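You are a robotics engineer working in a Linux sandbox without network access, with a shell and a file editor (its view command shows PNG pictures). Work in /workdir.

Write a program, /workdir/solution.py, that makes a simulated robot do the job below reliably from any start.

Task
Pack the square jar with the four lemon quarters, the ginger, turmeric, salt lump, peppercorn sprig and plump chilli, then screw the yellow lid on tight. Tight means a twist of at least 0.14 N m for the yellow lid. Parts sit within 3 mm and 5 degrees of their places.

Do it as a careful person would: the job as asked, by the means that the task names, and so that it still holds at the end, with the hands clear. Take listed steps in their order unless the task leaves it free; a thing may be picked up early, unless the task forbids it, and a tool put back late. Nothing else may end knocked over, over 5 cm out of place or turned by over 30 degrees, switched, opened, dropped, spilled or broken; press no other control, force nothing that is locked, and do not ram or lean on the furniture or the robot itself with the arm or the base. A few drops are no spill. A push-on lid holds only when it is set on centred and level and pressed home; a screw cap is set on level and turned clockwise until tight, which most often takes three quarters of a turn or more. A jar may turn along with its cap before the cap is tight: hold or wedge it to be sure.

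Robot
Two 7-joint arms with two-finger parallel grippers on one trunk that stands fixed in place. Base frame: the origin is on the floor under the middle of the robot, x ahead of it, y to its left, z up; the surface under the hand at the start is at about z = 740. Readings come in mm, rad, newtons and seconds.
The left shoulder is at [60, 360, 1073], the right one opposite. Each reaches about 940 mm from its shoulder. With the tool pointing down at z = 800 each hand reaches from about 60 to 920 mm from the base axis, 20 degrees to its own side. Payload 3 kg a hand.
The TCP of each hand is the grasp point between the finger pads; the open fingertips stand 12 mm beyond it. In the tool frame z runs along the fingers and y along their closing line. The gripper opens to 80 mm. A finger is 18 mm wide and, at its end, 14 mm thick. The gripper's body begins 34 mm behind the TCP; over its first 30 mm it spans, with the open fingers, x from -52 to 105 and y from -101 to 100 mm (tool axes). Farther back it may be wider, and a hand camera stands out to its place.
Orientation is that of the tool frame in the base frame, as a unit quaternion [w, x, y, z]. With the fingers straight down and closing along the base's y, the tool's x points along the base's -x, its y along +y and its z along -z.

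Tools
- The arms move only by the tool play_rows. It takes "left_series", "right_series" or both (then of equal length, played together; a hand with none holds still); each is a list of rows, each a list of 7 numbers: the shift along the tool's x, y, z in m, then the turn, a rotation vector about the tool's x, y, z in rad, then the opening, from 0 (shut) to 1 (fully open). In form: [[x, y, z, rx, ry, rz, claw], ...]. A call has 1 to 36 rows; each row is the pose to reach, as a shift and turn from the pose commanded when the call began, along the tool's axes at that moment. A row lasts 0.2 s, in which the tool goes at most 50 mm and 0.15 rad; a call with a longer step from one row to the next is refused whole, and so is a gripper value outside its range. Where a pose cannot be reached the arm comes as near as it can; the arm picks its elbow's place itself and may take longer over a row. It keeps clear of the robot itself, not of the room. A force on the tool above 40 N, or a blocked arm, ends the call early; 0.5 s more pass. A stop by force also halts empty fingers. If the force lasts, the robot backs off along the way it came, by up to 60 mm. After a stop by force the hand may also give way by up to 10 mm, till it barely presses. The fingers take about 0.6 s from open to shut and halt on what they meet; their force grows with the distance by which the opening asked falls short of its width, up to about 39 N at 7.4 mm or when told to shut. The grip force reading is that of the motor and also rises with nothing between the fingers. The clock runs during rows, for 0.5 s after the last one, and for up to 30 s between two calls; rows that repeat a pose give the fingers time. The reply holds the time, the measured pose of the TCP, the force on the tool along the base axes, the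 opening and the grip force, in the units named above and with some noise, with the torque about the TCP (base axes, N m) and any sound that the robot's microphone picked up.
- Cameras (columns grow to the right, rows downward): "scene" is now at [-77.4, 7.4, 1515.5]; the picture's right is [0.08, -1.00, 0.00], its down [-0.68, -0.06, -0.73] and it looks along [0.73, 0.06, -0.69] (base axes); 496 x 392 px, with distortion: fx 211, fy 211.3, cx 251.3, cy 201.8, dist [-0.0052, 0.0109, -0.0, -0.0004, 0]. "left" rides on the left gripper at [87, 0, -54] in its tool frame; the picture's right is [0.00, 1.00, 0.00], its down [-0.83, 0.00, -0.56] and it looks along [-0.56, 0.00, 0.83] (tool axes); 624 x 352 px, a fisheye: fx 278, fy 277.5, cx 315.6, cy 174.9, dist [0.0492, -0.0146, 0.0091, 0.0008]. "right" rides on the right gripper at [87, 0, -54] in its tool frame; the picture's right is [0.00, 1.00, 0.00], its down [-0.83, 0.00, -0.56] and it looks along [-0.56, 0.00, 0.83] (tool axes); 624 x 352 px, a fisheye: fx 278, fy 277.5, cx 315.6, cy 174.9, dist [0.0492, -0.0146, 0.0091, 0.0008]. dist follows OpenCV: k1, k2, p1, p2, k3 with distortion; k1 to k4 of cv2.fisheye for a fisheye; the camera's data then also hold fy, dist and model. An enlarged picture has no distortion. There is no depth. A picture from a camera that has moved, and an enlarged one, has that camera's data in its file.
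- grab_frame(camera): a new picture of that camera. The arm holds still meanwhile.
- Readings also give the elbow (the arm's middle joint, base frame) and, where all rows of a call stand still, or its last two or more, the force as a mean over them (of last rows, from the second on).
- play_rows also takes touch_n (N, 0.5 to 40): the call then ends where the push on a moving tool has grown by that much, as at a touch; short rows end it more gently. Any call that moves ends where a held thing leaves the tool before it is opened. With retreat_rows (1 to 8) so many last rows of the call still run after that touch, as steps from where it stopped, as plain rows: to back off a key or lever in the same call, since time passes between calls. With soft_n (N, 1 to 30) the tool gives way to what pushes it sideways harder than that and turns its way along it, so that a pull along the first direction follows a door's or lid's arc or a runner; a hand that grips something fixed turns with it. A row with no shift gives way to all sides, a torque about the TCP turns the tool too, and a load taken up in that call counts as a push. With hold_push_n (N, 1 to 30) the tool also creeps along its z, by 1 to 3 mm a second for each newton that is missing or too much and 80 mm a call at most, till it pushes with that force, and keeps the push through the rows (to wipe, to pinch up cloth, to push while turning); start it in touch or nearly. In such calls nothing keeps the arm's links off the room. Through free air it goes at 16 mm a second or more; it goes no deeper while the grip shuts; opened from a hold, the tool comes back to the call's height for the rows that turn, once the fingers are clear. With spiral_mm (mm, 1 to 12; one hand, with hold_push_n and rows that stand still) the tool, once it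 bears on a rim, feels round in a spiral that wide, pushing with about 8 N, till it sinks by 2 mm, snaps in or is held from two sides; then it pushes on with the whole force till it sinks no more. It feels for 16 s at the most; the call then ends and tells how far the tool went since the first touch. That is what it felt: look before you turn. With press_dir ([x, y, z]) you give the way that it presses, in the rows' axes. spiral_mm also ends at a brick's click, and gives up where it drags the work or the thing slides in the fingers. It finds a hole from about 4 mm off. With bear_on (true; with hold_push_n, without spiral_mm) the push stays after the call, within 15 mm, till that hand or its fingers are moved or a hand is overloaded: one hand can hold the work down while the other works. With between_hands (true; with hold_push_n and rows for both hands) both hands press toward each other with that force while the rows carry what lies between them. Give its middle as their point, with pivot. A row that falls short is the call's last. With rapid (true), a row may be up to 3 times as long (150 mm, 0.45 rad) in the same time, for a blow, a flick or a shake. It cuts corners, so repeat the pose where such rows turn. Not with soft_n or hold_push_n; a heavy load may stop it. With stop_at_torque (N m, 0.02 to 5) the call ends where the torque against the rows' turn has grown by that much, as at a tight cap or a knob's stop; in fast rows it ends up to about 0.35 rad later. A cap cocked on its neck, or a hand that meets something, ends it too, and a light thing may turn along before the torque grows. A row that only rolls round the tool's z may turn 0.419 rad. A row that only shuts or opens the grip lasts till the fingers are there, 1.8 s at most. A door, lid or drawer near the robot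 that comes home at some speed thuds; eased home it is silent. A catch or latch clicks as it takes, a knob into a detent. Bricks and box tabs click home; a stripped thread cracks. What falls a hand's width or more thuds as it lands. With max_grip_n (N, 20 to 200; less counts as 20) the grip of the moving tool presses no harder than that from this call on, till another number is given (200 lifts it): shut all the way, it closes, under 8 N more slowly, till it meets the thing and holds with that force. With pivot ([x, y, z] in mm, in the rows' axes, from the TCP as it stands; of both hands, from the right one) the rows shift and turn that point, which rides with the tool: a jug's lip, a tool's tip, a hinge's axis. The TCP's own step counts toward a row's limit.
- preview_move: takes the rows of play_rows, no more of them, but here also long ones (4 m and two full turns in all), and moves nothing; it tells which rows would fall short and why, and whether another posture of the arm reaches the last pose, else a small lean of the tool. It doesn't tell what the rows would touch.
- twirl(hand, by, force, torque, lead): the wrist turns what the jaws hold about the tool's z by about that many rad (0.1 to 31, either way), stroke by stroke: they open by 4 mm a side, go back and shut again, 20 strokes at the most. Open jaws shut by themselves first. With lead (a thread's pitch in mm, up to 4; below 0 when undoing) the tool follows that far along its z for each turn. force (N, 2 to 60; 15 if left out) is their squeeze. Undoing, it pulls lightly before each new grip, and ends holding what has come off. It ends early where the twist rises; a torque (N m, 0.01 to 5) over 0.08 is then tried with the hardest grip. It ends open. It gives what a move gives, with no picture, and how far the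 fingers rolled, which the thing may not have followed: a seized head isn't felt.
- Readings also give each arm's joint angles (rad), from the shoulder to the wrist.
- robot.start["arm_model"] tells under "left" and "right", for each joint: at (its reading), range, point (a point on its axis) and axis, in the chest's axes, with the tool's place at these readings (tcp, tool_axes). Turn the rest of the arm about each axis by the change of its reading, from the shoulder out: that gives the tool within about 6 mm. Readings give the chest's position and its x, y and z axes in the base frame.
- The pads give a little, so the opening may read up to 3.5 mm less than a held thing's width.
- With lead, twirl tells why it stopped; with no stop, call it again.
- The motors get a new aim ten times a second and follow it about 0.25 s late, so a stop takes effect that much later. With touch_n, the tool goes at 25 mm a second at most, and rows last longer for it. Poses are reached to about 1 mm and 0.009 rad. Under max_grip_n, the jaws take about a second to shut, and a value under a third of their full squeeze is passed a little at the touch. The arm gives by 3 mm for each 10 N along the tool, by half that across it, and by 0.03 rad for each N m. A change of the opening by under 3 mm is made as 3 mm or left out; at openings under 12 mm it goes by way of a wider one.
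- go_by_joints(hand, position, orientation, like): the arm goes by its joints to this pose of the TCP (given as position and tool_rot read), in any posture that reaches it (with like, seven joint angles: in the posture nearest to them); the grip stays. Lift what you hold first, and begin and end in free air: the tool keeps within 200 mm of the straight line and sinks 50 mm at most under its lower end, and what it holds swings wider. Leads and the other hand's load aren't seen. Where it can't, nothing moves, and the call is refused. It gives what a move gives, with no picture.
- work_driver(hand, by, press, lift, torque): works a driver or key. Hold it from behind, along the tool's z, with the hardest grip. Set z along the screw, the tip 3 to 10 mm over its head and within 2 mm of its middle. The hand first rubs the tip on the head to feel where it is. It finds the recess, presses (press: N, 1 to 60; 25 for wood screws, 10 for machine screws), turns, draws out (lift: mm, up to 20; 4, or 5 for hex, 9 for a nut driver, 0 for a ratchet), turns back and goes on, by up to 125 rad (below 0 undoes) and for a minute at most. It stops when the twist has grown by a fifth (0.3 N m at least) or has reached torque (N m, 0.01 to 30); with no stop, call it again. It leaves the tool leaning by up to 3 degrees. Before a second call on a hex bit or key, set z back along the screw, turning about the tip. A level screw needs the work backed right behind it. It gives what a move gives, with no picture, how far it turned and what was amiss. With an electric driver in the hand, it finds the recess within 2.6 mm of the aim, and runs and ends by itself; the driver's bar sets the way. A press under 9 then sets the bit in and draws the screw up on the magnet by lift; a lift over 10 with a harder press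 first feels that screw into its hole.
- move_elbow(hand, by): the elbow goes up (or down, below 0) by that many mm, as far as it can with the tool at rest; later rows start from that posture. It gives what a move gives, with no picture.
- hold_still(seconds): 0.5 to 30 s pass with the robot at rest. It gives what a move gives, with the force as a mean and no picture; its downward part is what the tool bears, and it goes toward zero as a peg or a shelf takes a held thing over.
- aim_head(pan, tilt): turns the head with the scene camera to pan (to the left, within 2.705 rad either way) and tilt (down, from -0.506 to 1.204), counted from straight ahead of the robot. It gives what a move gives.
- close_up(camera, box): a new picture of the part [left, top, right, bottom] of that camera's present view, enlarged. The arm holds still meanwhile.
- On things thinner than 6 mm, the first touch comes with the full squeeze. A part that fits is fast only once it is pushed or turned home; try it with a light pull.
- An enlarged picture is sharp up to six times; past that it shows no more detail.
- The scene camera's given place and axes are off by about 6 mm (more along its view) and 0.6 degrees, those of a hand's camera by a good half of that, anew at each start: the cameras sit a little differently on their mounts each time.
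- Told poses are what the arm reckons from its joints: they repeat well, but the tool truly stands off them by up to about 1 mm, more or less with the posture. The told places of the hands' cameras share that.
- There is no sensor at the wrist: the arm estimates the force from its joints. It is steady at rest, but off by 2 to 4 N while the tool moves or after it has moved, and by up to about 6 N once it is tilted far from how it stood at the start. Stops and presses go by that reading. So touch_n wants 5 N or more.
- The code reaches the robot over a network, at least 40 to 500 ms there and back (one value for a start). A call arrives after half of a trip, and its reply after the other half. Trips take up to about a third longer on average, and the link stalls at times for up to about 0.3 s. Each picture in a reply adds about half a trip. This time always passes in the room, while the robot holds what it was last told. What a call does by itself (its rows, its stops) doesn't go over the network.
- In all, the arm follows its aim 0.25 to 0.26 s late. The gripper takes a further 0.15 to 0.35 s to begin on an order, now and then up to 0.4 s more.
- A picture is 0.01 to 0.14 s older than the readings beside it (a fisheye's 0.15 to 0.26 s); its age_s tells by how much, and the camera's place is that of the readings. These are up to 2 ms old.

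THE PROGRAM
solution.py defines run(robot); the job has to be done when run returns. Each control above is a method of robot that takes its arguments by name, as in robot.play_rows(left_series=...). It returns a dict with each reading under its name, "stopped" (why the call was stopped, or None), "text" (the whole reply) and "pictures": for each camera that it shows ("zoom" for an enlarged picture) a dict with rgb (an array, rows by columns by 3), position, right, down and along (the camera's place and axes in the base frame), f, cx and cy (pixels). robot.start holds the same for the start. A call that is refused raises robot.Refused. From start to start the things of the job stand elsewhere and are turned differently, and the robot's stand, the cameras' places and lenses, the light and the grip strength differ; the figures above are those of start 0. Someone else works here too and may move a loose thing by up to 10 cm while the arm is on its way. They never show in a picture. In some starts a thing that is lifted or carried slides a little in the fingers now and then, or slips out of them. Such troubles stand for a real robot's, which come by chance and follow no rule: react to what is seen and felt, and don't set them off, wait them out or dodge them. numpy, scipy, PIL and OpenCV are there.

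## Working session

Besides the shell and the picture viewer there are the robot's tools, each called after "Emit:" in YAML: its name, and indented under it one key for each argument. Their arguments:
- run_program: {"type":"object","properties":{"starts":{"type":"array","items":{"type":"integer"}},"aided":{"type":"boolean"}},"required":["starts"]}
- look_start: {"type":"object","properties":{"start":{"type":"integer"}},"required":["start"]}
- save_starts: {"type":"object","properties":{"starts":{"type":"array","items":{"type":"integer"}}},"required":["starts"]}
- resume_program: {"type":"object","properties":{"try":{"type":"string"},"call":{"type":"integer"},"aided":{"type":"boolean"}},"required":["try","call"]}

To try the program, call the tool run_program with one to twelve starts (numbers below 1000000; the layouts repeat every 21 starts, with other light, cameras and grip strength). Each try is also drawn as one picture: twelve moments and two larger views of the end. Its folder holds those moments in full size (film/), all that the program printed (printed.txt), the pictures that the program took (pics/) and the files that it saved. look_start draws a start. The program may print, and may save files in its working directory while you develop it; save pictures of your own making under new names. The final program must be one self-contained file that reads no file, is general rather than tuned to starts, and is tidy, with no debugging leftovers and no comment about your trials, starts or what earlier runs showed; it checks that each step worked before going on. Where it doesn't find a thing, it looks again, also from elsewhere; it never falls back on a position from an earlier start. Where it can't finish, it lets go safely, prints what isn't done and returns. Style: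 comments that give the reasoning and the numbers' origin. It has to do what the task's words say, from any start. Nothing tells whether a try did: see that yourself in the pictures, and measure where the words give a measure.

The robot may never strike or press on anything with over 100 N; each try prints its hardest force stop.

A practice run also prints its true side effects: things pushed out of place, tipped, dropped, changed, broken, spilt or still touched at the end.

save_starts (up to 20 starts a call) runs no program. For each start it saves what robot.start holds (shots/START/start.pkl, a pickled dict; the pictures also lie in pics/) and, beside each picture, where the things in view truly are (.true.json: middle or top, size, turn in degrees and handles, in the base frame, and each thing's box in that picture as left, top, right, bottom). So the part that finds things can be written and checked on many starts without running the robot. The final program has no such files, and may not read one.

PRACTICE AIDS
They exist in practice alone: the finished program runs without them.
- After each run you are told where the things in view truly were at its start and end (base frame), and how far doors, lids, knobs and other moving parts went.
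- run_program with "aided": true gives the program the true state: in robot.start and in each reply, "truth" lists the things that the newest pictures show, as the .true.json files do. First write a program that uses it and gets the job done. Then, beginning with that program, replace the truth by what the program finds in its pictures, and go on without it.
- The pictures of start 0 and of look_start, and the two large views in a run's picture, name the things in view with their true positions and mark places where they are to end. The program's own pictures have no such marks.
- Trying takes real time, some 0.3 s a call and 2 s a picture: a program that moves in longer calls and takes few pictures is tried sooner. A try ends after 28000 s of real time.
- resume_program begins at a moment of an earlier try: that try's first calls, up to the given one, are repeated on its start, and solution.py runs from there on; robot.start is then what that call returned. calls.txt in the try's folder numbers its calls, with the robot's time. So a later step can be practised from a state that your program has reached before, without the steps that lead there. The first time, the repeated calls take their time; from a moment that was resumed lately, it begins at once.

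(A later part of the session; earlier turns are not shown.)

View /workdir/pics/m_left.png

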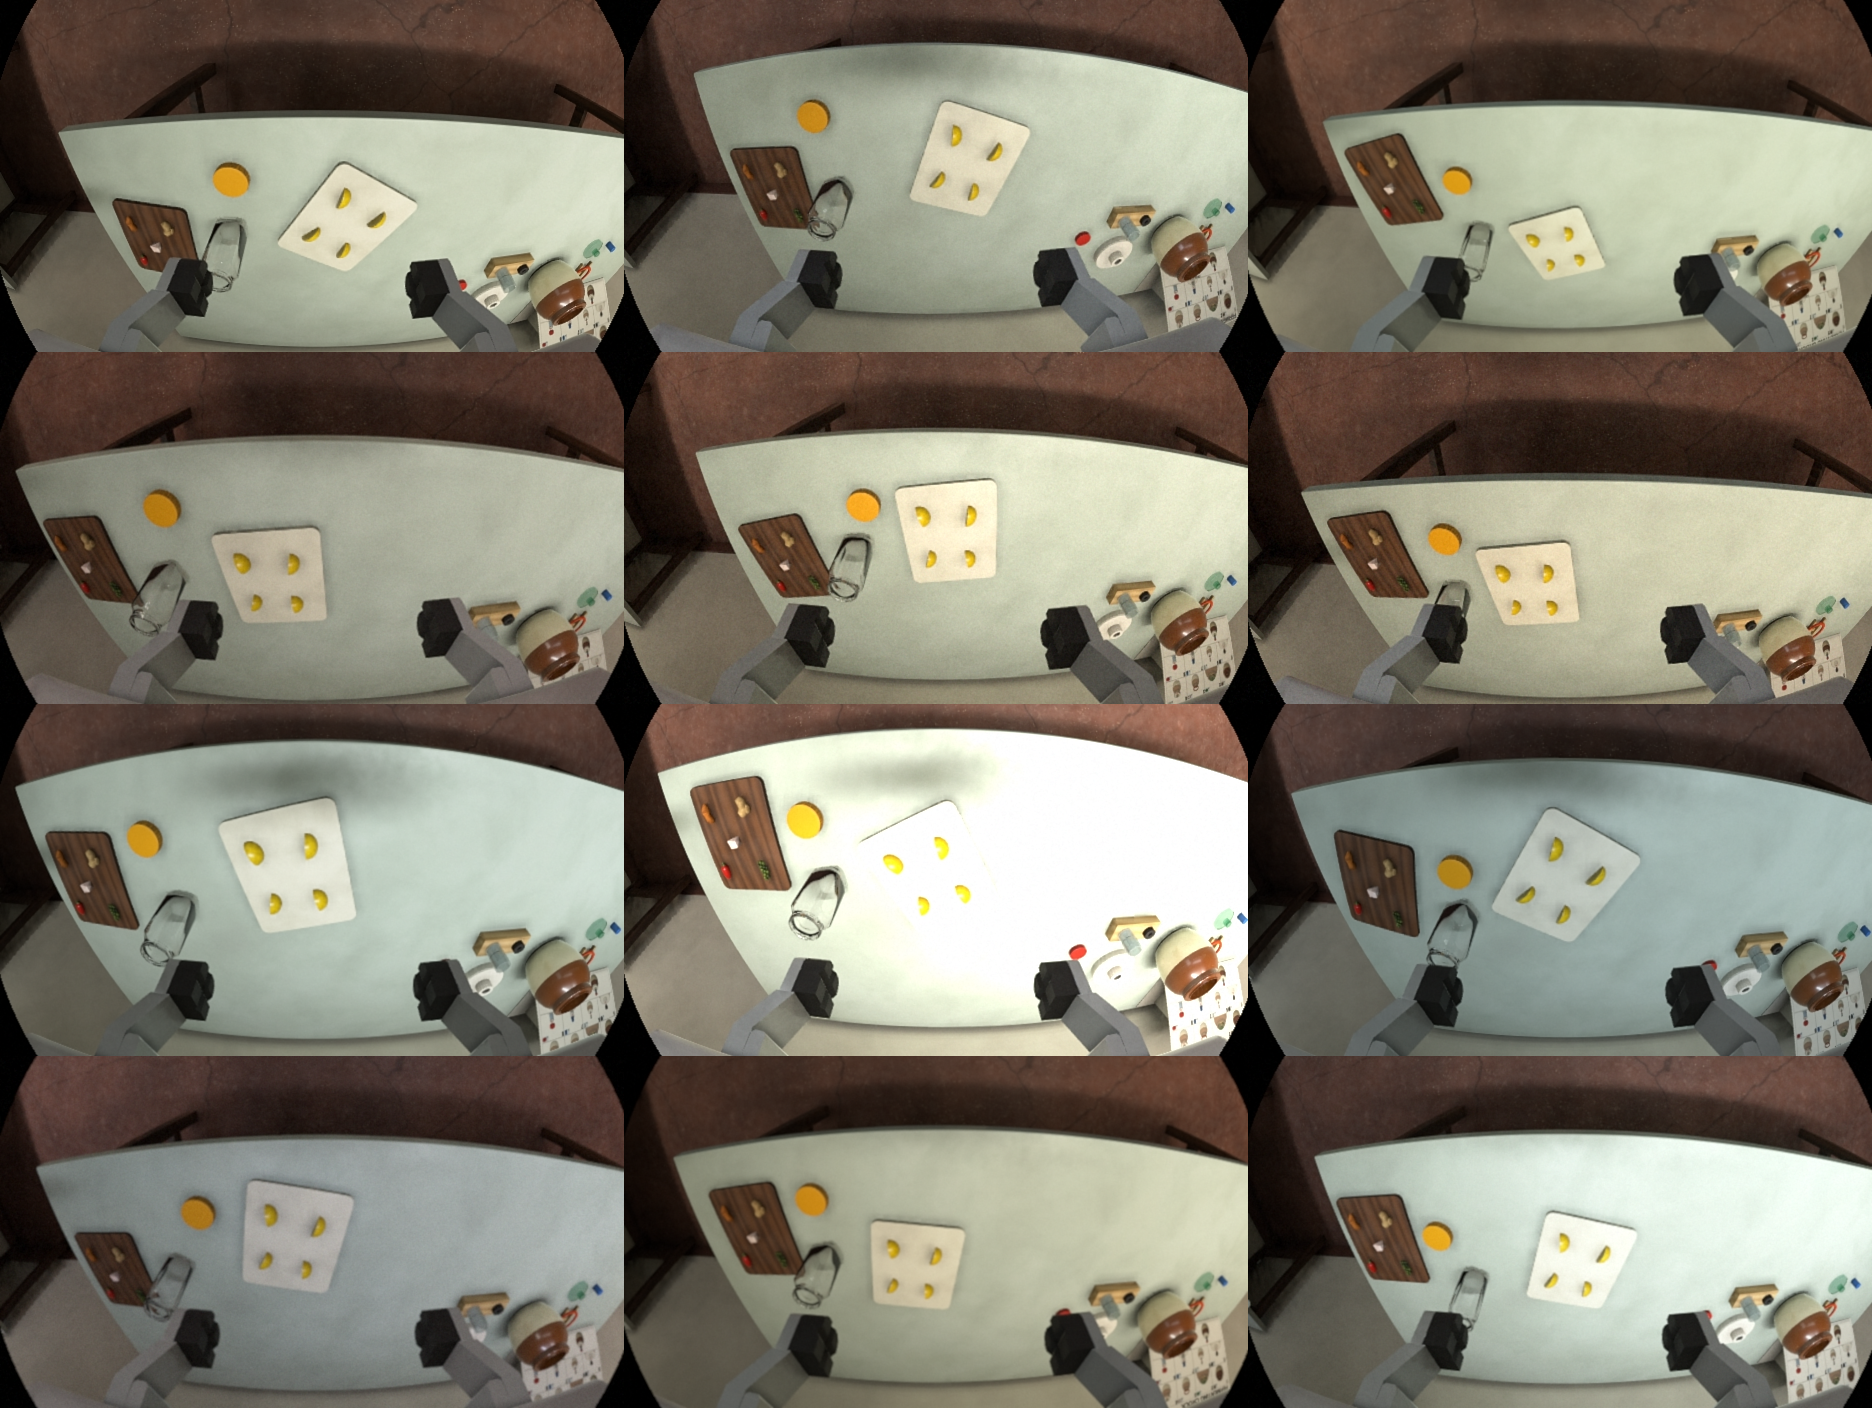

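View /workdir/pics/m_right.png

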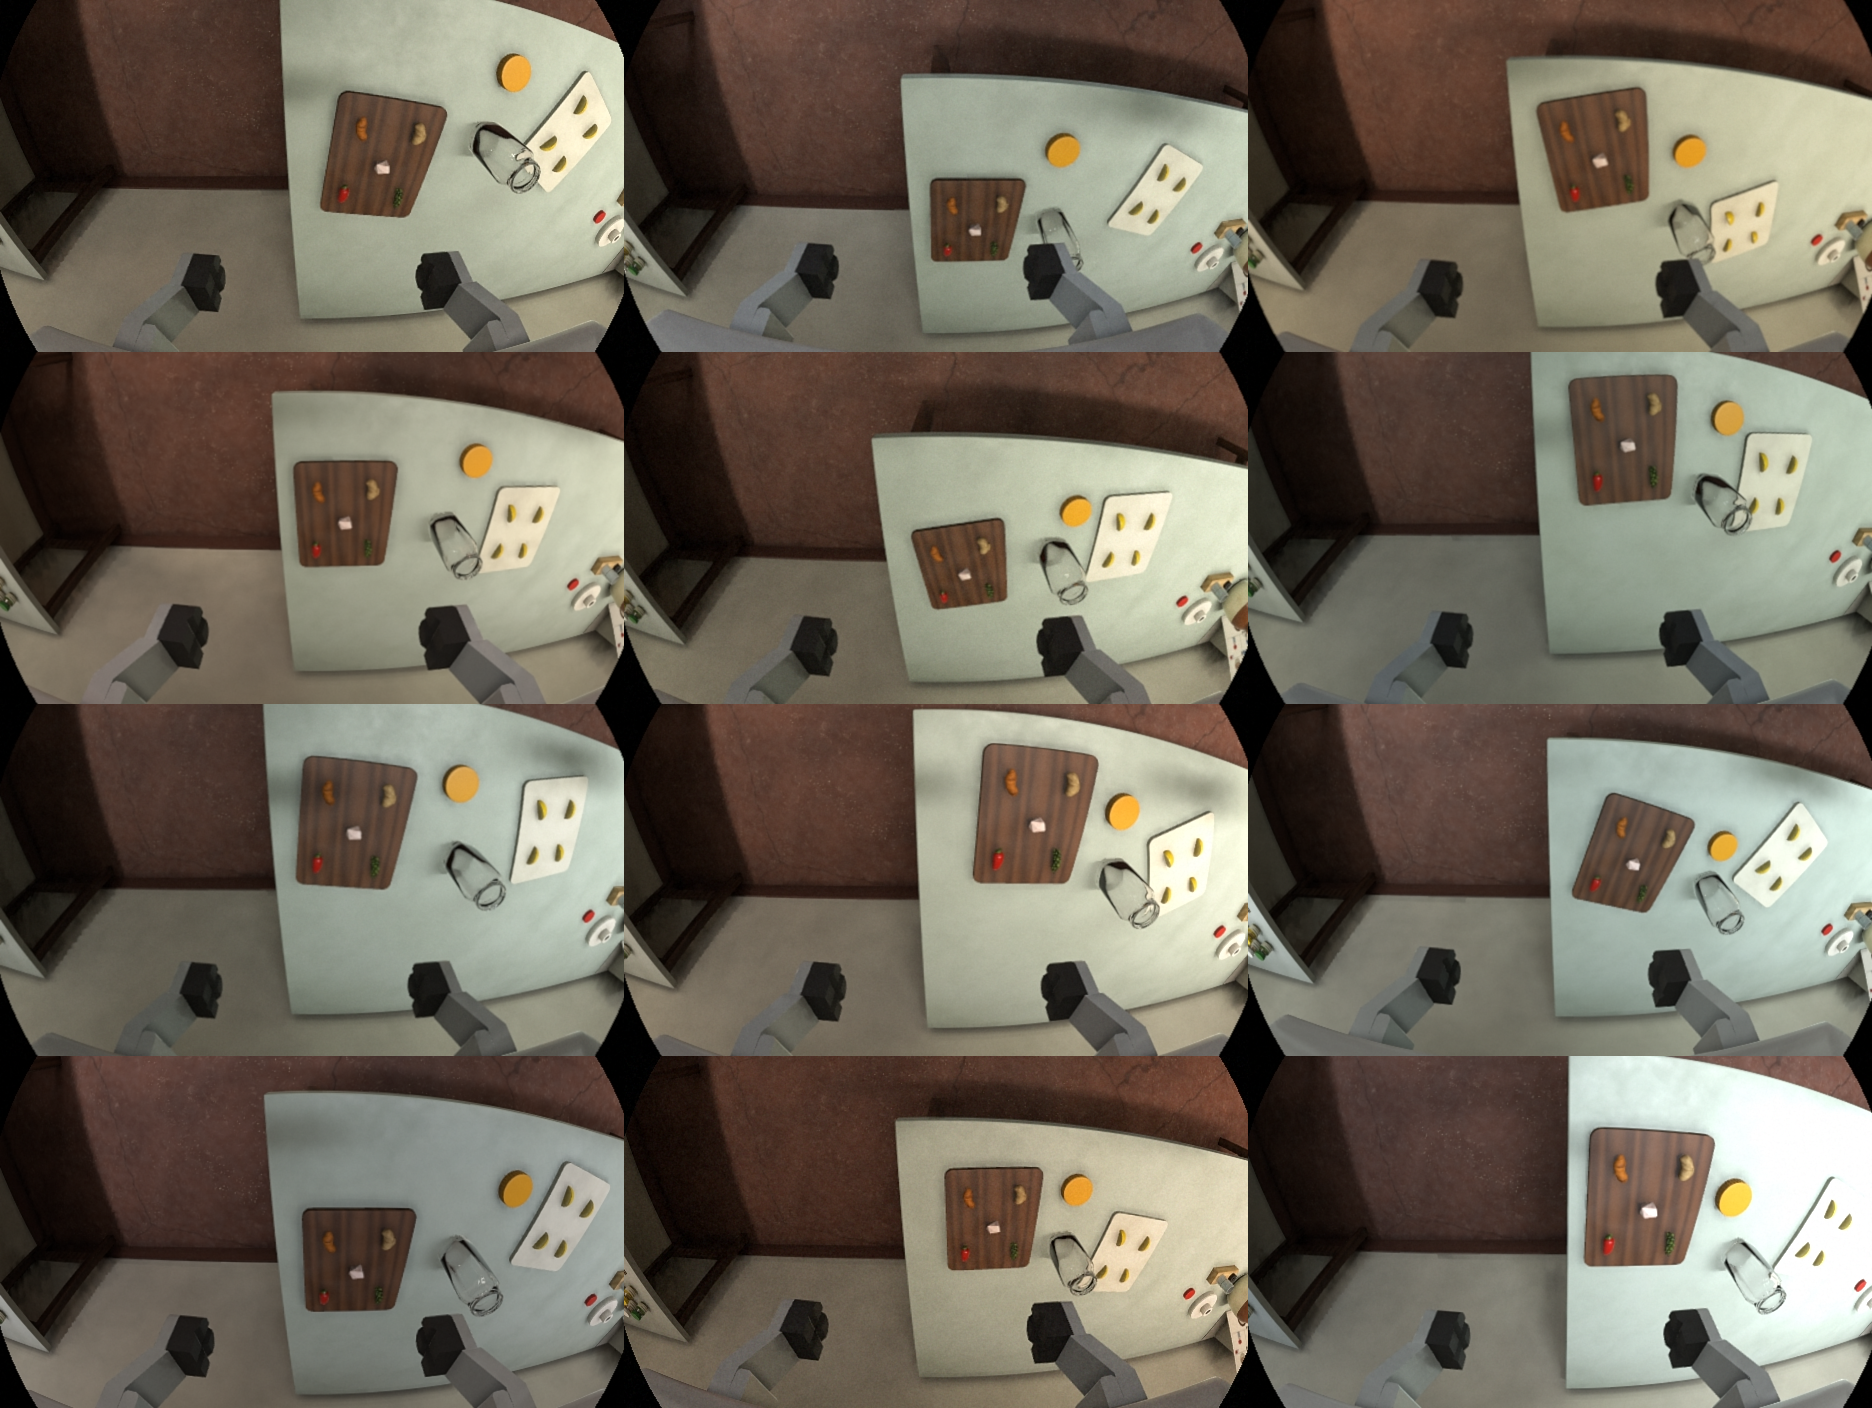

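Emit:
save_starts:
  starts: [20,21,22,42]

```text
shots/20: start.pkl, pics/000_scene.true.json, pics/000_right.true.json, pics/000_left.true.json
shots/21: start.pkl, pics/000_scene.true.json, pics/000_right.true.json, pics/000_left.true.json
shots/22: start.pkl, pics/000_scene.true.json, pics/000_right.true.json, pics/000_left.true.json
shots/42: start.pkl, pics/000_scene.true.json, pics/000_right.true.json, pics/000_left.true.json
```

```bash
cd /workdir; cat > tab2.py <<'E'
import json,glob,pickle,sys
import numpy as np
R={}
for s in list(range(23))+[42]:
    th={}
    for f in glob.glob(f'shots/{s}/pics/*.true.json'):
        for t in json.load(open(f))['things']:
            th[(t['name'],tuple(t['centre']))]=t
    g=lambda n:[ (t['centre'][0],t['centre'][1],t['yaw']) for k,t in th.items() if k[0]==n]
    print(s,'jar',g('square jar'),'lid',g('yellow lid'),'LB',g('lemon board'),'SB',g('spice board'), 'lem maxx',max(a[0] for a in g('lemon quarter')))
    for k,t in th.items(): R.setdefault(k[0],[]).append(t['centre']+[t['yaw']])
for k,v in R.items(): print(k,np.min(v,0),np.max(v,0))
E
python3 tab2.py; pip list 2>/dev/null | head -40
```

```text
0 jar [(752.0, 125.0, -89.0)] lid [(637.0, 146.0, -103.0)] LB [(739.0, 334.0, -122.0)] SB [(805.0, -55.0, -97.0)] lem maxx 798.0
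1 jar [(808.0, 74.0, -70.0)] lid [(647.0, 57.0, -63.0)] LB [(753.0, 331.0, -108.0)] SB [(817.0, -81.0, -90.0)] lem maxx 810.0
2 jar [(825.0, 120.0, -107.0)] lid [(682.0, 97.0, -125.0)] LB [] SB [(696.0, -62.0, -80.0)] lem maxx 934.0
3 jar [(763.0, 105.0, -70.0)] lid [(627.0, 135.0, -81.0)] LB [(777.0, 298.0, -85.0)] SB [(751.0, -88.0, -88.0)] lem maxx 825.0
4 jar [(750.0, 123.0, -96.0)] lid [(660.0, 147.0, -86.0)] LB [(727.0, 299.0, -84.0)] SB [] lem maxx 776.0
5 jar [(774.0, 111.0, -91.0)] lid [(640.0, 120.0, -95.0)] LB [(761.0, 267.0, -83.0)] SB [(698.0, -55.0, -84.0)] lem maxx 809.0
6 jar [(795.0, 125.0, -102.0)] lid [(663.0, 93.0, -96.0)] LB [(732.0, 327.0, -77.0)] SB [(750.0, -74.0, -95.0)] lem maxx 784.0
7 jar [(776.0, 138.0, -83.0)] lid [(660.0, 120.0, -89.0)] LB [(767.0, 322.0, -63.0)] SB [(689.0, -29.0, -91.0)] lem maxx 826.0
8 jar [(797.0, 115.0, -68.0)] lid [(707.0, 123.0, -87.0)] LB [(732.0, 300.0, -120.0)] SB [(744.0, -55.0, -105.0)] lem maxx 791.0
9 jar [(776.0, 99.0, -121.0)] lid [(652.0, 173.0, -93.0)] LB [(716.0, 330.0, -101.0)] SB [(804.0, -77.0, -90.0)] lem maxx 772.0
10 jar [(769.0, 114.0, -79.0)] lid [(646.0, 114.0, -84.0)] LB [] SB [(722.0, -38.0, -87.0)] lem maxx 863.0
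11 jar [(830.0, 101.0, -112.0)] lid [(719.0, 47.0, -95.0)] LB [] SB [(738.0, -93.0, -90.0)] lem maxx 848.0
12 jar [(804.0, 135.0, -114.0)] lid [(698.0, 154.0, -84.0)] LB [(725.0, 332.0, -112.0)] SB [(688.0, -63.0, -103.0)] lem maxx 784.0
13 jar [(742.0, 93.0, -86.0)] lid [(618.0, 95.0, -67.0)] LB [(770.0, 311.0, -128.0)] SB [(715.0, -69.0, -98.0)] lem maxx 828.0
14 jar [(798.0, 123.0, -94.0)] lid [(636.0, 156.0, -93.0)] LB [(709.0, 328.0, -67.0)] SB [(709.0, -45.0, -78.0)] lem maxx 766.0
15 jar [(807.0, 104.0, -102.0)] lid [(705.0, 124.0, -129.0)] LB [] SB [(774.0, -54.0, -103.0)] lem maxx 844.0
16 jar [(773.0, 101.0, -100.0)] lid [(693.0, 108.0, -86.0)] LB [] SB [(796.0, -58.0, -102.0)] lem maxx 815.0
17 jar [(777.0, 89.0, -80.0)] lid [(644.0, 94.0, -78.0)] LB [(792.0, 294.0, -53.0)] SB [(798.0, -63.0, -88.0)] lem maxx 854.0
18 jar [(794.0, 133.0, -79.0)] lid [(679.0, 147.0, -82.0)] LB [(706.0, 329.0, -61.0)] SB [(776.0, -59.0, -108.0)] lem maxx 766.0
19 jar [(801.0, 110.0, -90.0)] lid [(696.0, 116.0, -82.0)] LB [(763.0, 255.0, -90.0)] SB [] lem maxx 813.0
20 jar [(745.0, 89.0, -86.0)] lid [(632.0, 129.0, -110.0)] LB [] SB [(708.0, -83.0, -85.0)] lem maxx 831.0
21 jar [(752.0, 125.0, -89.0)] lid [(637.0, 147.0, -103.0)] LB [(739.0, 335.0, -122.0)] SB [] lem maxx 798.0
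22 jar [(808.0, 74.0, -70.0)] lid [(647.0, 57.0, -63.0)] LB [(753.0, 331.0, -108.0)] SB [] lem maxx 810.0
42 jar [(752.0, 125.0, -89.0)] lid [(637.0, 146.0, -103.0)] LB [] SB [] lem maxx 798.0
square jar [ 742.   74.  804. -121.] [830. 138. 804. -68.]
lemon quarter [ 649.  208.  759. -101.] [934. 389. 759.   7.]
ginger knob [624. -52. 759. -68.] [752.  12. 759. -38.]
turmeric finger [ 620. -136.  758.  -53.] [757. -72. 758. -23.]
rock salt lump [ 687.  -94.  759. -143.] [ 817.  -30.  759. -113.]
peppercorn sprig [745. -48. 757. -58.] [876.  16. 757. -28.]
plump chilli [ 734. -145.  757.  -60.] [877. -81. 757. -31.]
yellow lid [ 618.   47.  748. -129.] [719. 173. 748. -63.]
spice board [ 688.  -93.  745. -108.] [817. -29. 745. -78.]
lemon board [ 706.  255.  745. -128.] [792. 335. 745. -53.]
```

```bash
cd /workdir; mkdir -p dev; cat > dev/base.py <<'E'
import numpy as np, cv2, pickle, time
from scipy.spatial.transform import Rotation as Rot

def quat_R(q):
    return Rot.from_quat([q[1], q[2], q[3], q[0]]).as_matrix()
def Rz(a):
    return Rot.from_rotvec([0, 0, a]).as_matrix()
def Ry(a):
    return Rot.from_rotvec([0, a, 0]).as_matrix()
DOWN = np.diag([-1., 1., -1.])
def down(yaw=0., pitch=0.):
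    """pitch>0: fingers lean forward (away from the camera side)"""
    return Rz(yaw) @ Ry(-pitch) @ DOWN

class Bot:
    def __init__(s, robot):
        s.r = robot; s.last = robot.start; s.claw = {h: robot.start[h+'_gripper_width']/80 for h in ('left','right')}
        s.claw = {h: min(1., max(0., c)) for h, c in s.claw.items()}
    def pose(s, h):
        return np.array(s.last[h+'_position'], float), quat_R(s.last[h+'_tool_rot'])
    def note(s, rep):
        if 'left_position' in rep: s.last = rep
        return rep
    def rows(s, h, pts, claw=None, step=40., turn=.13):
        p0, R0 = s.pose(h); c = s.claw[h] if claw is None else claw
        out = []; pa, Ra = p0, R0
        for pb, Rb in pts:
            pb = np.array(pb, float); Rb = Ra if Rb is None else Rb
            w = Rot.from_matrix(Ra.T @ Rb).as_rotvec()
            n = max(1, int(np.ceil(max(np.linalg.norm(pb-pa)/step, np.linalg.norm(w)/turn))))
            for i in range(1, n+1):
                p = pa + (pb-pa)*i/n; R = Ra @ Rot.from_rotvec(w*i/n).as_matrix()
                out.append([*(R0.T @ (p-p0)/1000), *Rot.from_matrix(R0.T @ R).as_rotvec(), c])
            pa, Ra = pb, Rb
        s.claw[h] = c
        return [[float(x) for x in r] for r in out]
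    def go(s, h, p, R=None, claw=None, step=40., turn=.13, hold=0, **kw):
        while True:
            rows = s.rows(h, [(p, R)], claw, step, turn)
            rows += [rows[-1]]*hold
            rep = s.note(s.r.play_rows(**{h+'_series': rows[:36]}, **kw))
            if rep['stopped']: print('  stopped:', rep['stopped'])
            if len(rows) <= 36 or rep['stopped']: return rep
    def grip(s, h, claw, n=4, **kw):
        s.claw[h] = claw
        return s.note(s.r.play_rows(**{h+'_series': [[0,0,0,0,0,0,claw]]*n}, **kw))
def thing(rep, name):
    return [t for t in rep['truth'] if t['name'] == name]
E
cat > dev/e1.py <<'E'
def run(robot):
    b = Bot(robot)
    print(type(robot.start['truth']), str(robot.start['truth'])[:300])
    T = robot.start['truth']
    jar = np.array(thing(robot.start,'square jar')[0]['centre'])
    r = robot.close_up(camera='scene', box=[170,160,310,240]); print(r['text']); print({k:v for k,v in r['pictures']['zoom'].items() if k!='rgb'}, r['pictures']['zoom']['rgb'].shape)
    r = robot.close_up(camera='scene', box=[270,100,360,180])
    r = b.go('left', [jar[0], jar[1]+0, 960], down(0)); print(r['text']); print(r['pictures'].keys(), r.keys())
    r = robot.close_up(camera='left', box=[212,120,412,300]); print({k:v for k,v in r['pictures']['zoom'].items() if k!='rgb'}, r['pictures']['zoom']['rgb'].shape)
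    r = b.go('left', [jar[0], jar[1]+0, 900], down(0)); print(r['text'])
    r = robot.close_up(camera='scene', box=[200,140,290,220])
    r = b.go('left', [jar[0], jar[1]+0, 960], down(0))
    lem = np.array(thing(robot.start,'lemon quarter')[1]['centre'])
    r = b.go('left', [lem[0], lem[1], 960], down(0))
    r = b.go('left', [lem[0], lem[1], 820], down(0))
    r = robot.close_up(camera='left', box=[242,100,382,240])
    r = b.go('right', [780, -60, 860], down(0))
    r = robot.close_up(camera='right', box=[162,30,462,300])
    print(r['text'])
E
cat dev/base.py dev/e1.py > solution.py
```

```text
(no output)
```

Emit:
run_program:
  starts: [0]
  aided: true

```text
start 0: the program ran to its end; ended at 18 s after 12 calls; force stops 0; side effects: none; picture: runs/004_start0/film.png
truly, at the start (base frame, mm): square jar middle [752.0, 125.0, 804.0], turned -89.0 degrees; lemon quarter middle [719.0, 388.0, 759.0], turned -87.0 degrees; lemon quarter middle [670.0, 325.0, 759.0], turned -62.0 degrees; lemon quarter middle [798.0, 333.0, 759.0], turned -70.0 degrees; lemon quarter middle [752.0, 273.0, 759.0], turned -95.0 degrees; ginger knob middle [745.0, -6.0, 759.0], turned -57.0 degrees; turmeric finger middle [740.0, -90.0, 758.0], turned -42.0 degrees; rock salt lump middle [804.0, -56.0, 759.0], turned -132.0 degrees; peppercorn sprig middle [868.0, -17.0, 757.0], turned -47.0 degrees; plump chilli middle [858.0, -113.0, 757.0], turned -50.0 degrees; yellow lid middle [637.0, 146.0, 748.0], turned -103.0 degrees; spice board middle [805.0, -55.0, 745.0], turned -97.0 degrees; lemon board middle [739.0, 334.0, 745.0], turned -122.0 degrees
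truly, at the end (base frame, mm): square jar middle [752.0, 125.0, 804.0], turned -89.0 degrees; lemon quarter middle [719.0, 388.0, 759.0], turned -87.0 degrees; lemon quarter middle [670.0, 325.0, 759.0], turned -62.0 degrees; lemon quarter middle [798.0, 333.0, 759.0], turned -70.0 degrees; lemon quarter middle [752.0, 273.0, 759.0], turned -95.0 degrees; ginger knob middle [745.0, -6.0, 759.0], turned -57.0 degrees; turmeric finger middle [740.0, -90.0, 758.0], turned -42.0 degrees; rock salt lump middle [804.0, -56.0, 759.0], turned -132.0 degrees; peppercorn sprig middle [868.0, -17.0, 757.0], turned -47.0 degrees; plump chilli middle [858.0, -113.0, 757.0], turned -50.0 degrees; yellow lid middle [637.0, 146.0, 748.0], turned -103.0 degrees; lemon board middle [739.0, 334.0, 745.0], turned -122.0 degrees; spice board middle [805.0, -55.0, 745.0], turned -97.0 degrees
.0617, -0.6852]), 'f': 747.5, 'cx': 287.8, 'cy': 200.1, 'age_s': 0.084} (388, 496, 3)
time_s: 4.0
left_position: [751.5, 125.6, 960.1]
left_tool_rot: [-0.001, 0.0, 1.0, 0.001]
left_force: [-2.1, 1.2, 0.6]
left_ft_torque: [-0.27, -0.11, -0.04]
left_gripper_width: 79.9
left_gripper_force: 0.0
left_joint angles: [0.209, 0.688, 0.161, 1.356, -0.113, 1.11, 0.386]
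left_elbow: [315.0, 292.0, 1266.1]
right_position: [661.8, -158.6, 1066.6]
right_tool_rot: [0.001, 0.0, 1.0, 0.0]
right_force: [-0.2, 0.9, 0.2]
right_ft_torque: [-0.11, -0.09, -0.05]
right_gripper_width: 79.9
right_gripper_force: 0.0
right_joint angles: [0.255, 0.267, 0.077, 1.73, -0.023, 1.145, 0.337]
right_elbow: [216.0, -313.2, 1356.1]
left joints allow a turn about the tool's z of: [4.363, -1.92]
chest position: [-0.2, -0.0, 1072.9]
chest axes: [[1.0, -0.0001, 0.0003], [0.0001, 1.0, -0.0001], [-0.0003, 0.0001, 1.0]]
head pan, tilt: [0.086, 0.756]
dict_keys([]) dict_keys(['stopped', 'text', 'time_s', 'left_position', 'left_tool_rot', 'left_force', 'left_ft_torque', 'left_gripper_width', 'left_gripper_force', 'left_joint angles', 'left_elbow', 'right_position', 'right_tool_rot', 'right_force', 'right_ft_torque', 'right_gripper_width', 'right_gripper_force', 'right_joint angles', 'right_elbow', "left joints allow a turn about the tool's z of", 'chest position', 'chest axes', 'head pan, tilt', 'truth', 'pictures'])
{'position': array([ 665.6,  125. , 1013.1]), 'right': array([-1.5e-03,  1.0e+00,  6.0e-04]), 'down': array([8.271e-01, 8.000e-04, 5.620e-01]), 'along': array([ 0.562 ,  0.0014, -0.8271]), 'f': 782.9, 'cx': 324.0, 'cy': 197.4, 'age_s': 0.182} (624, 624, 3)
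time_s: 6.0
left_position: [752.7, 124.6, 899.4]
left_tool_rot: [0.0, 0.0, 1.0, 0.0]
left_force: [-1.0, 0.4, -0.2]
left_ft_torque: [0.03, -0.15, 0.1]
left_gripper_width: 79.9
left_gripper_force: 0.1
left_joint angles: [0.215, 0.761, 0.15, 1.391, -0.124, 1.0, 0.391]
left_elbow: [328.0, 288.9, 1244.9]
right_position: [662.2, -158.8, 1066.2]
right_tool_rot: [0.0, 0.0, 1.0, 0.0]
right_force: [0.0, 0.9, 0.1]
right_ft_torque: [-0.18, -0.04, 0.01]
right_gripper_width: 79.9
right_gripper_force: 0.0
right_joint angles: [0.253, 0.267, 0.077, 1.728, -0.023, 1.147, 0.337]
right_elbow: [216.0, -313.2, 1356.1]
left joints allow a turn about the tool's z of: [4.363, -1.92]
chest position: [0.2, -0.1, 1072.9]
chest axes: [[1.0, 0.0, -0.0001], [0.0, 1.0, 0.0], [0.0001, 0.0, 1.0]]
head pan, tilt: [0.086, 0.756]
1.73 times; it has an f, cx and cy of its own
```

```bash
cd /workdir/runs/004_start0; ls . pics film; cat calls.txt | cut -c1-200; head -c 1200 printed.txt; cat pics/*zoom*.json | head -3
```

```text
.:
calls.txt
film
film.png
pics
printed.txt
solution.py

film:
00_0s.png
01_0s.png
02_6s.png
03_6s.png
04_6s.png
05_11s.png
06_11s.png
07_17s.png
08_17s.png
09_17s.png
10_18s.png
11_18s.png

pics:
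000_left.json
000_left.png
000_right.json
000_right.png
000_scene.json
000_scene.png
001_zoom.json
001_zoom.png
002_zoom.json
002_zoom.png
004_zoom.json
004_zoom.png
007_zoom.json
007_zoom.png
012_zoom.json
012_zoom.png
015_zoom.json
015_zoom.png
1 0.2 s close_up
2 0.9 s close_up
3 4.0 s play_rows
4 4.4 s close_up
5 6.0 s play_rows
6 6.6 s close_up
7 8.1 s play_rows
8 11.1 s play_rows
9 13.5 s play_rows
10 14.0 s close_up
11 16.7 s play_rows
12 17.2 s close_up
<class 'list'> [{'name': 'square jar', 'centre': [752.0, 125.0, 804.0], 'size': [58.0, 58.0, 128.0], 'yaw': -89.0, 'tilt': 0, 'foot_top_z': [740.0, 868.0]}, {'name': 'lemon quarter', 'centre': [719.0, 388.0, 759.0], 'size': [34.0, 34.0, 18.0], 'yaw': -87.0, 'tilt': 0, 'foot_top_z': [750.0, 768.0]}, {'name': 'lemon
3.54 times; it has an f, cx and cy of its own
{'position': array([ -77.4,    7.4, 1515.5]), 'right': array([ 0.0847, -0.9964,  0.    ]), 'down': array([-0.6828, -0.058 , -0.7283]), 'along': array([ 0.7257,  0.0617, -0.6852]), 'f': 747.5, 'cx': 287.8, 'cy': 200.1, 'age_s': 0.084} (388, 496, 3)
time_s: 4.0
left_position: [751.5, 125.6, 960.1]
left_tool_rot: [-0.001, 0.0, 1.0, 0.001]
left_force: [-2.1, 1.2, 0.6]
left_ft_torque: [-0.27, -0.11, -0.04]
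left_gripper_width: 79.9
left_gripper_force: 0.0
left_joint angles: [0.209, 0.688, 0.161, 1.356, -0.113, 1.11, 0.386]
left_elbow: [315.0, 292.0, 1266.1]
right_position: [661.8, -158.6, 1066.6]
right_tool_rot: [0.001, 0.0, 1.0, 0.0]
right_force: [-0.2, 0.9, 0.2]
right_ft_torque: [-0.11, -0.09, -0.05]
right_gripper_width: 79.9
right_gripper_force: 0.0
right_joint angles: [0.255, 0.267, 0.077, 1.73, -0.023, 1.145, 0.337]
right_elbow{"position": [-77.4, 7.4, 1515.5], "right": [0.0847, -0.9964, 0.0], "down": [-0.6828, -0.058, -0.7283], "along": [0.7257, 0.0617, -0.6852], "f": 747.5, "cx": 287.8, "cy": 200.1, "age_s": 0.084}{"position": [-77.4, 7.4, 1515.5], "right": [0.0847, -0.9964, 0.0], "down": [-0.6828, -0.058, -0.7283], "along": [0.7257, 0.0617, -0.6852], "f": 1023.8, "cx": -61.6, "cy": 493.5, "age_s": 0.08}{"position": [665.6, 125.0, 1013.1], "right": [-0.0015, 1.0, 0.0006], "down": [0.8271, 0.0008, 0.562], "along": [0.562, 0.0014, -0.8271], "f": 782.9, "cx": 324.0, "cy": 197.4, "age_s": 0.182}{"position": [-77.4, 7.4, 1515.5], "right": [0.0847, -0.9964, 0.0], "down": [-0.6828, -0.058, -0.7283], "along": [0.7257, 0.0617, -0.6852], "f": 1024.8, "cx": 278.3, "cy": 299.6, "age_s": 0.082}{"position": [584.1, 325.7, 874.1], "right": [-0.0012, 1.0, 0.0009], "down": [0.8276, 0.0005, 0.5612], "along": [0.5612, 0.0014, -0.8276], "f": 1188.7, "cx": 328.5, "cy": 334.4, "age_s": 0.196}{"position": [694.0, -60.7, 913.0], "right": [-0.0016, 1.0, -0.0], "down": [0.8271, 0.0014, 0.5621], "along": [0.5621, 0.0009, -0.8271], "f": 481.8, "cx": 321.0, "cy": 335.8, "age_s": 0.206}
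```

View /workdir/runs/004_start0/film.png

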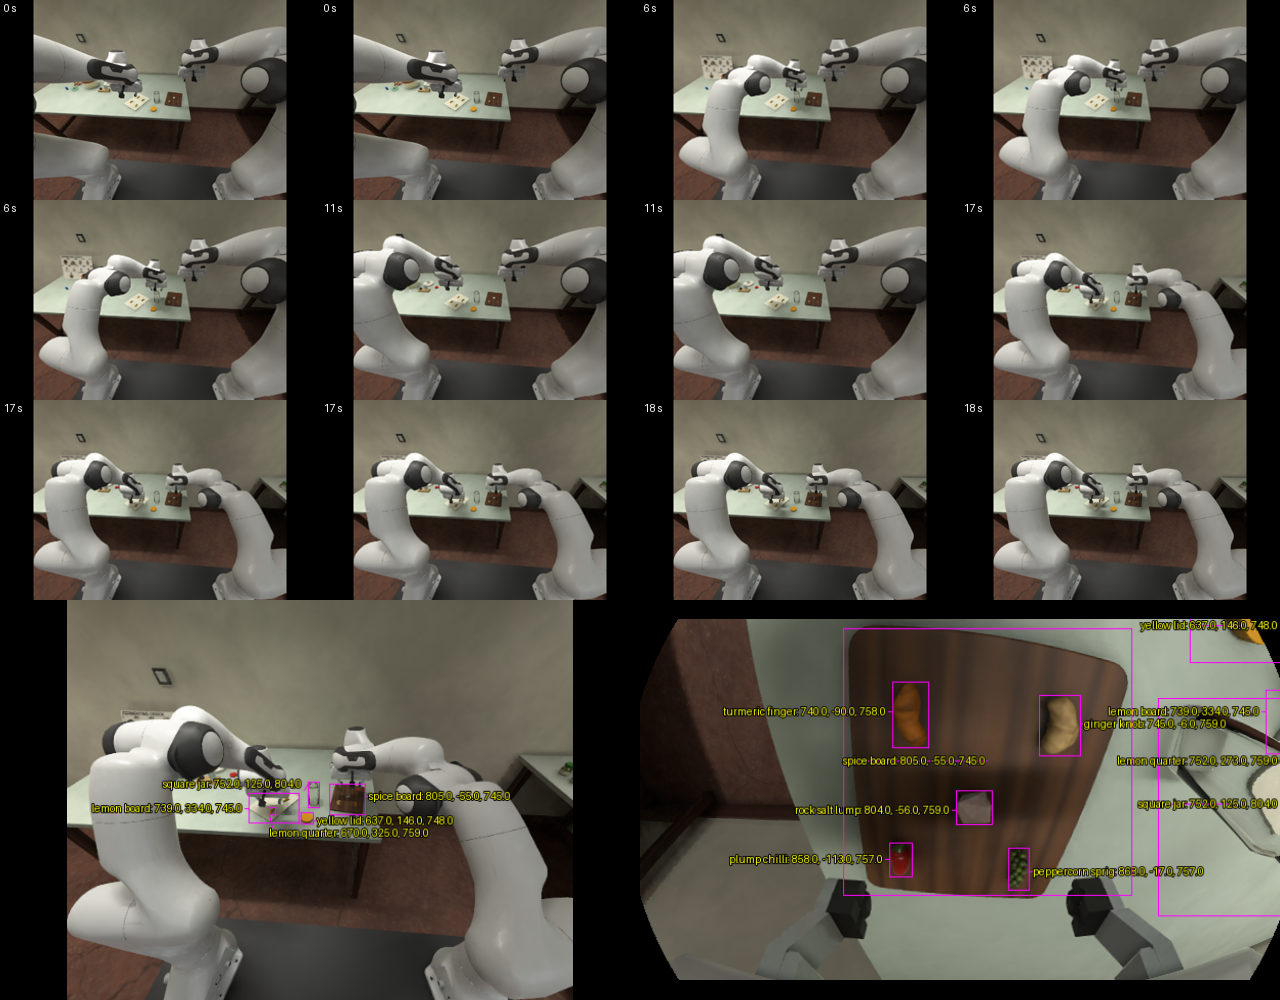

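```bash
cd /workdir; cat > dev/mont.py <<'E'
import cv2,sys,numpy as np
out=sys.argv[1]; cols=int(sys.argv[2]); W=int(sys.argv[3]); fs=sys.argv[4:]
ims=[]
for f in fs:
    im=cv2.imread(f); s=W/im.shape[1]; im=cv2.resize(im,None,fx=s,fy=s,interpolation=cv2.INTER_AREA if s<1 else cv2.INTER_CUBIC)
    cv2.putText(im,'/'.join(f.split('/')[-3::2])[:-4],(3,14),0,.45,(255,255,0),1); ims.append(im)
rows=[]
for i in range(0,len(ims),cols):
    r=ims[i:i+cols]; H=max(a.shape[0] for a in r)
    row=np.zeros((H,W*cols,3),np.uint8)
    for j,a in enumerate(r): row[:a.shape[0],j*W:j*W+a.shape[1]]=a[:,:W]
    rows.append(row)
cv2.imwrite(out,np.vstack(rows))
E
python3 dev/mont.py pics/a.png 3 600 runs/004_start0/pics/*zoom.png
```

```text
(no output)
```

View /workdir/pics/a.png

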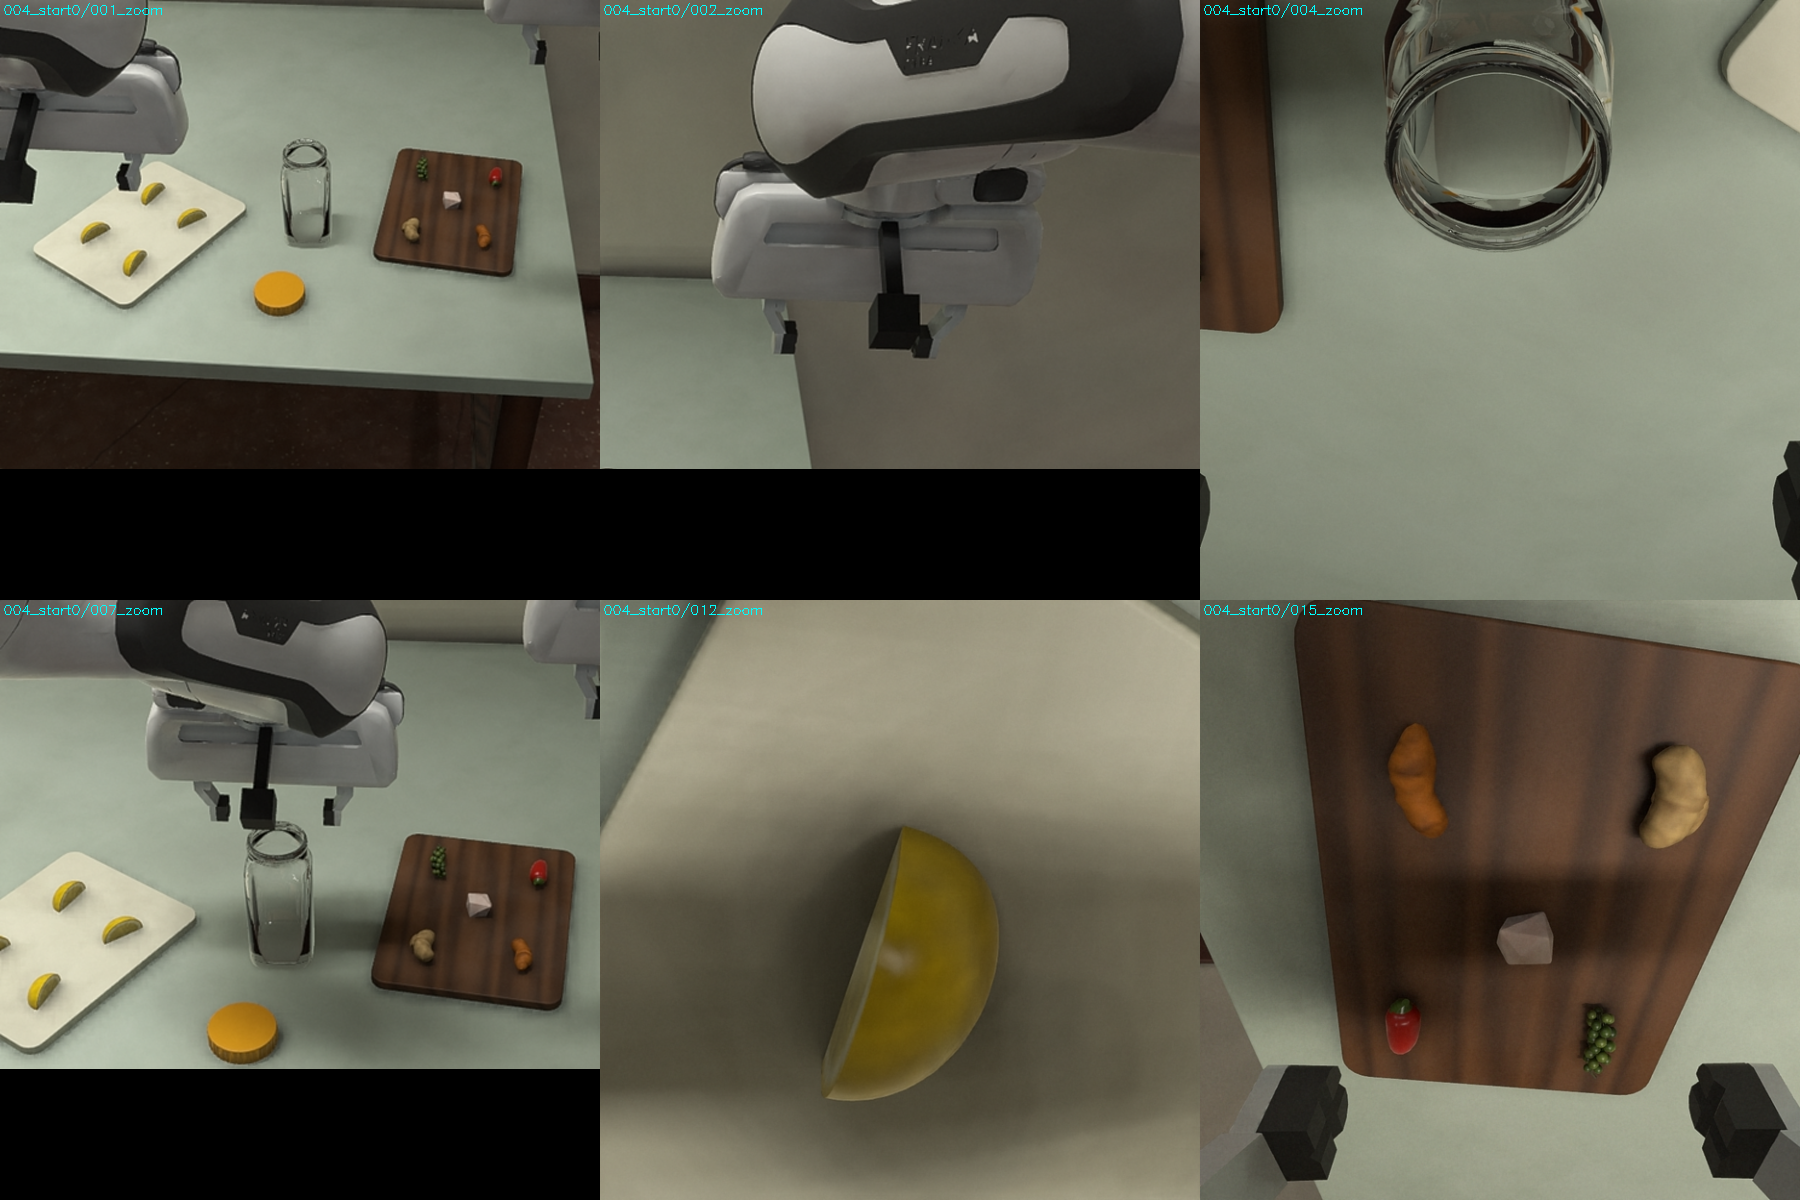

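```bash
cd /workdir; cat > dev/cam.py <<'E'
import numpy as np, cv2, json, pickle
def load(path):
    c=json.load(open(path[:-4]+'.json')); c={k:(np.array(v) if isinstance(v,list) else v) for k,v in c.items()}
    c['rgb']=cv2.imread(path)[:,:,::-1].copy(); return c
def project(c,P):
    P=np.asarray(P,float); d=P-c['position']; x=d@c['right']; y=d@c['down']; z=d@c['along']
    fy=c.get('fy',c['f'])
    if c.get('model')=='fisheye':
        r=np.hypot(x,y)+1e-9; th=np.arctan2(r,z); k=c['dist']; t2=th*th
        s=th*(1+t2*(k[0]+t2*(k[1]+t2*(k[2]+t2*k[3]))))/r; u,v=x*s,y*s
    else:
        z=np.maximum(z,1e-3); u,v=x/z,y/z
        if 'dist' in c:
            k=c['dist']; r2=u*u+v*v; s=1+r2*(k[0]+r2*(k[1]+r2*k[4])); u,v=u*s+2*k[2]*u*v+k[3]*(r2+2*u*u),v*s+k[2]*(r2+2*v*v)+2*k[3]*u*v
    return np.stack([c['cx']+c['f']*u,c['cy']+fy*v],-1)
def ortho(c,x0,y0,z,half,res):
    g=np.arange(-half,half,res); X,Y=np.meshgrid(x0+g,y0+g,indexing='ij')
    uv=project(c,np.stack([X,Y,np.full_like(X,z)],-1)).astype(np.float32)
    return cv2.remap(c['rgb'],uv[...,0],uv[...,1],cv2.INTER_LINEAR)
def grid(im,res,step=10):
    im=im.copy(); n=im.shape[0]; 
    for k in range(-50,51):
        p=int(round(n/2+k*step/res))
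        if 0<=p<n:
            im[p,::4]=(0,255,255) if k else (255,0,255); im[::4,p]=(0,255,255) if k else (255,0,255)
    return im
E
cat > dev/t.py <<'E'
from cam import *
d='../runs/004_start0/pics/'
ims=[]
c=load(d+'004_zoom.png'); ims.append(grid(ortho(c,752,125,868,40,.2),.2))
c=load(d+'012_zoom.png'); ims.append(grid(ortho(c,670,325,750,40,.2),.2))
c=load(d+'015_zoom.png')
for p in [(745,-6,759),(740,-90,758),(804,-56,759),(868,-17,757),(858,-113,757)]: ims.append(grid(ortho(c,*p,40,.2),.2))
c=load(d+'007_zoom.png');ims.append(grid(ortho(c,637,146,756,40,.2),.2))
cv2.imwrite('../pics/a.png',np.vstack([np.hstack(ims[:4]),np.hstack(ims[4:])])[:,:,::-1])
E
cd dev; python3 t.py
```

```text
(no output)
```

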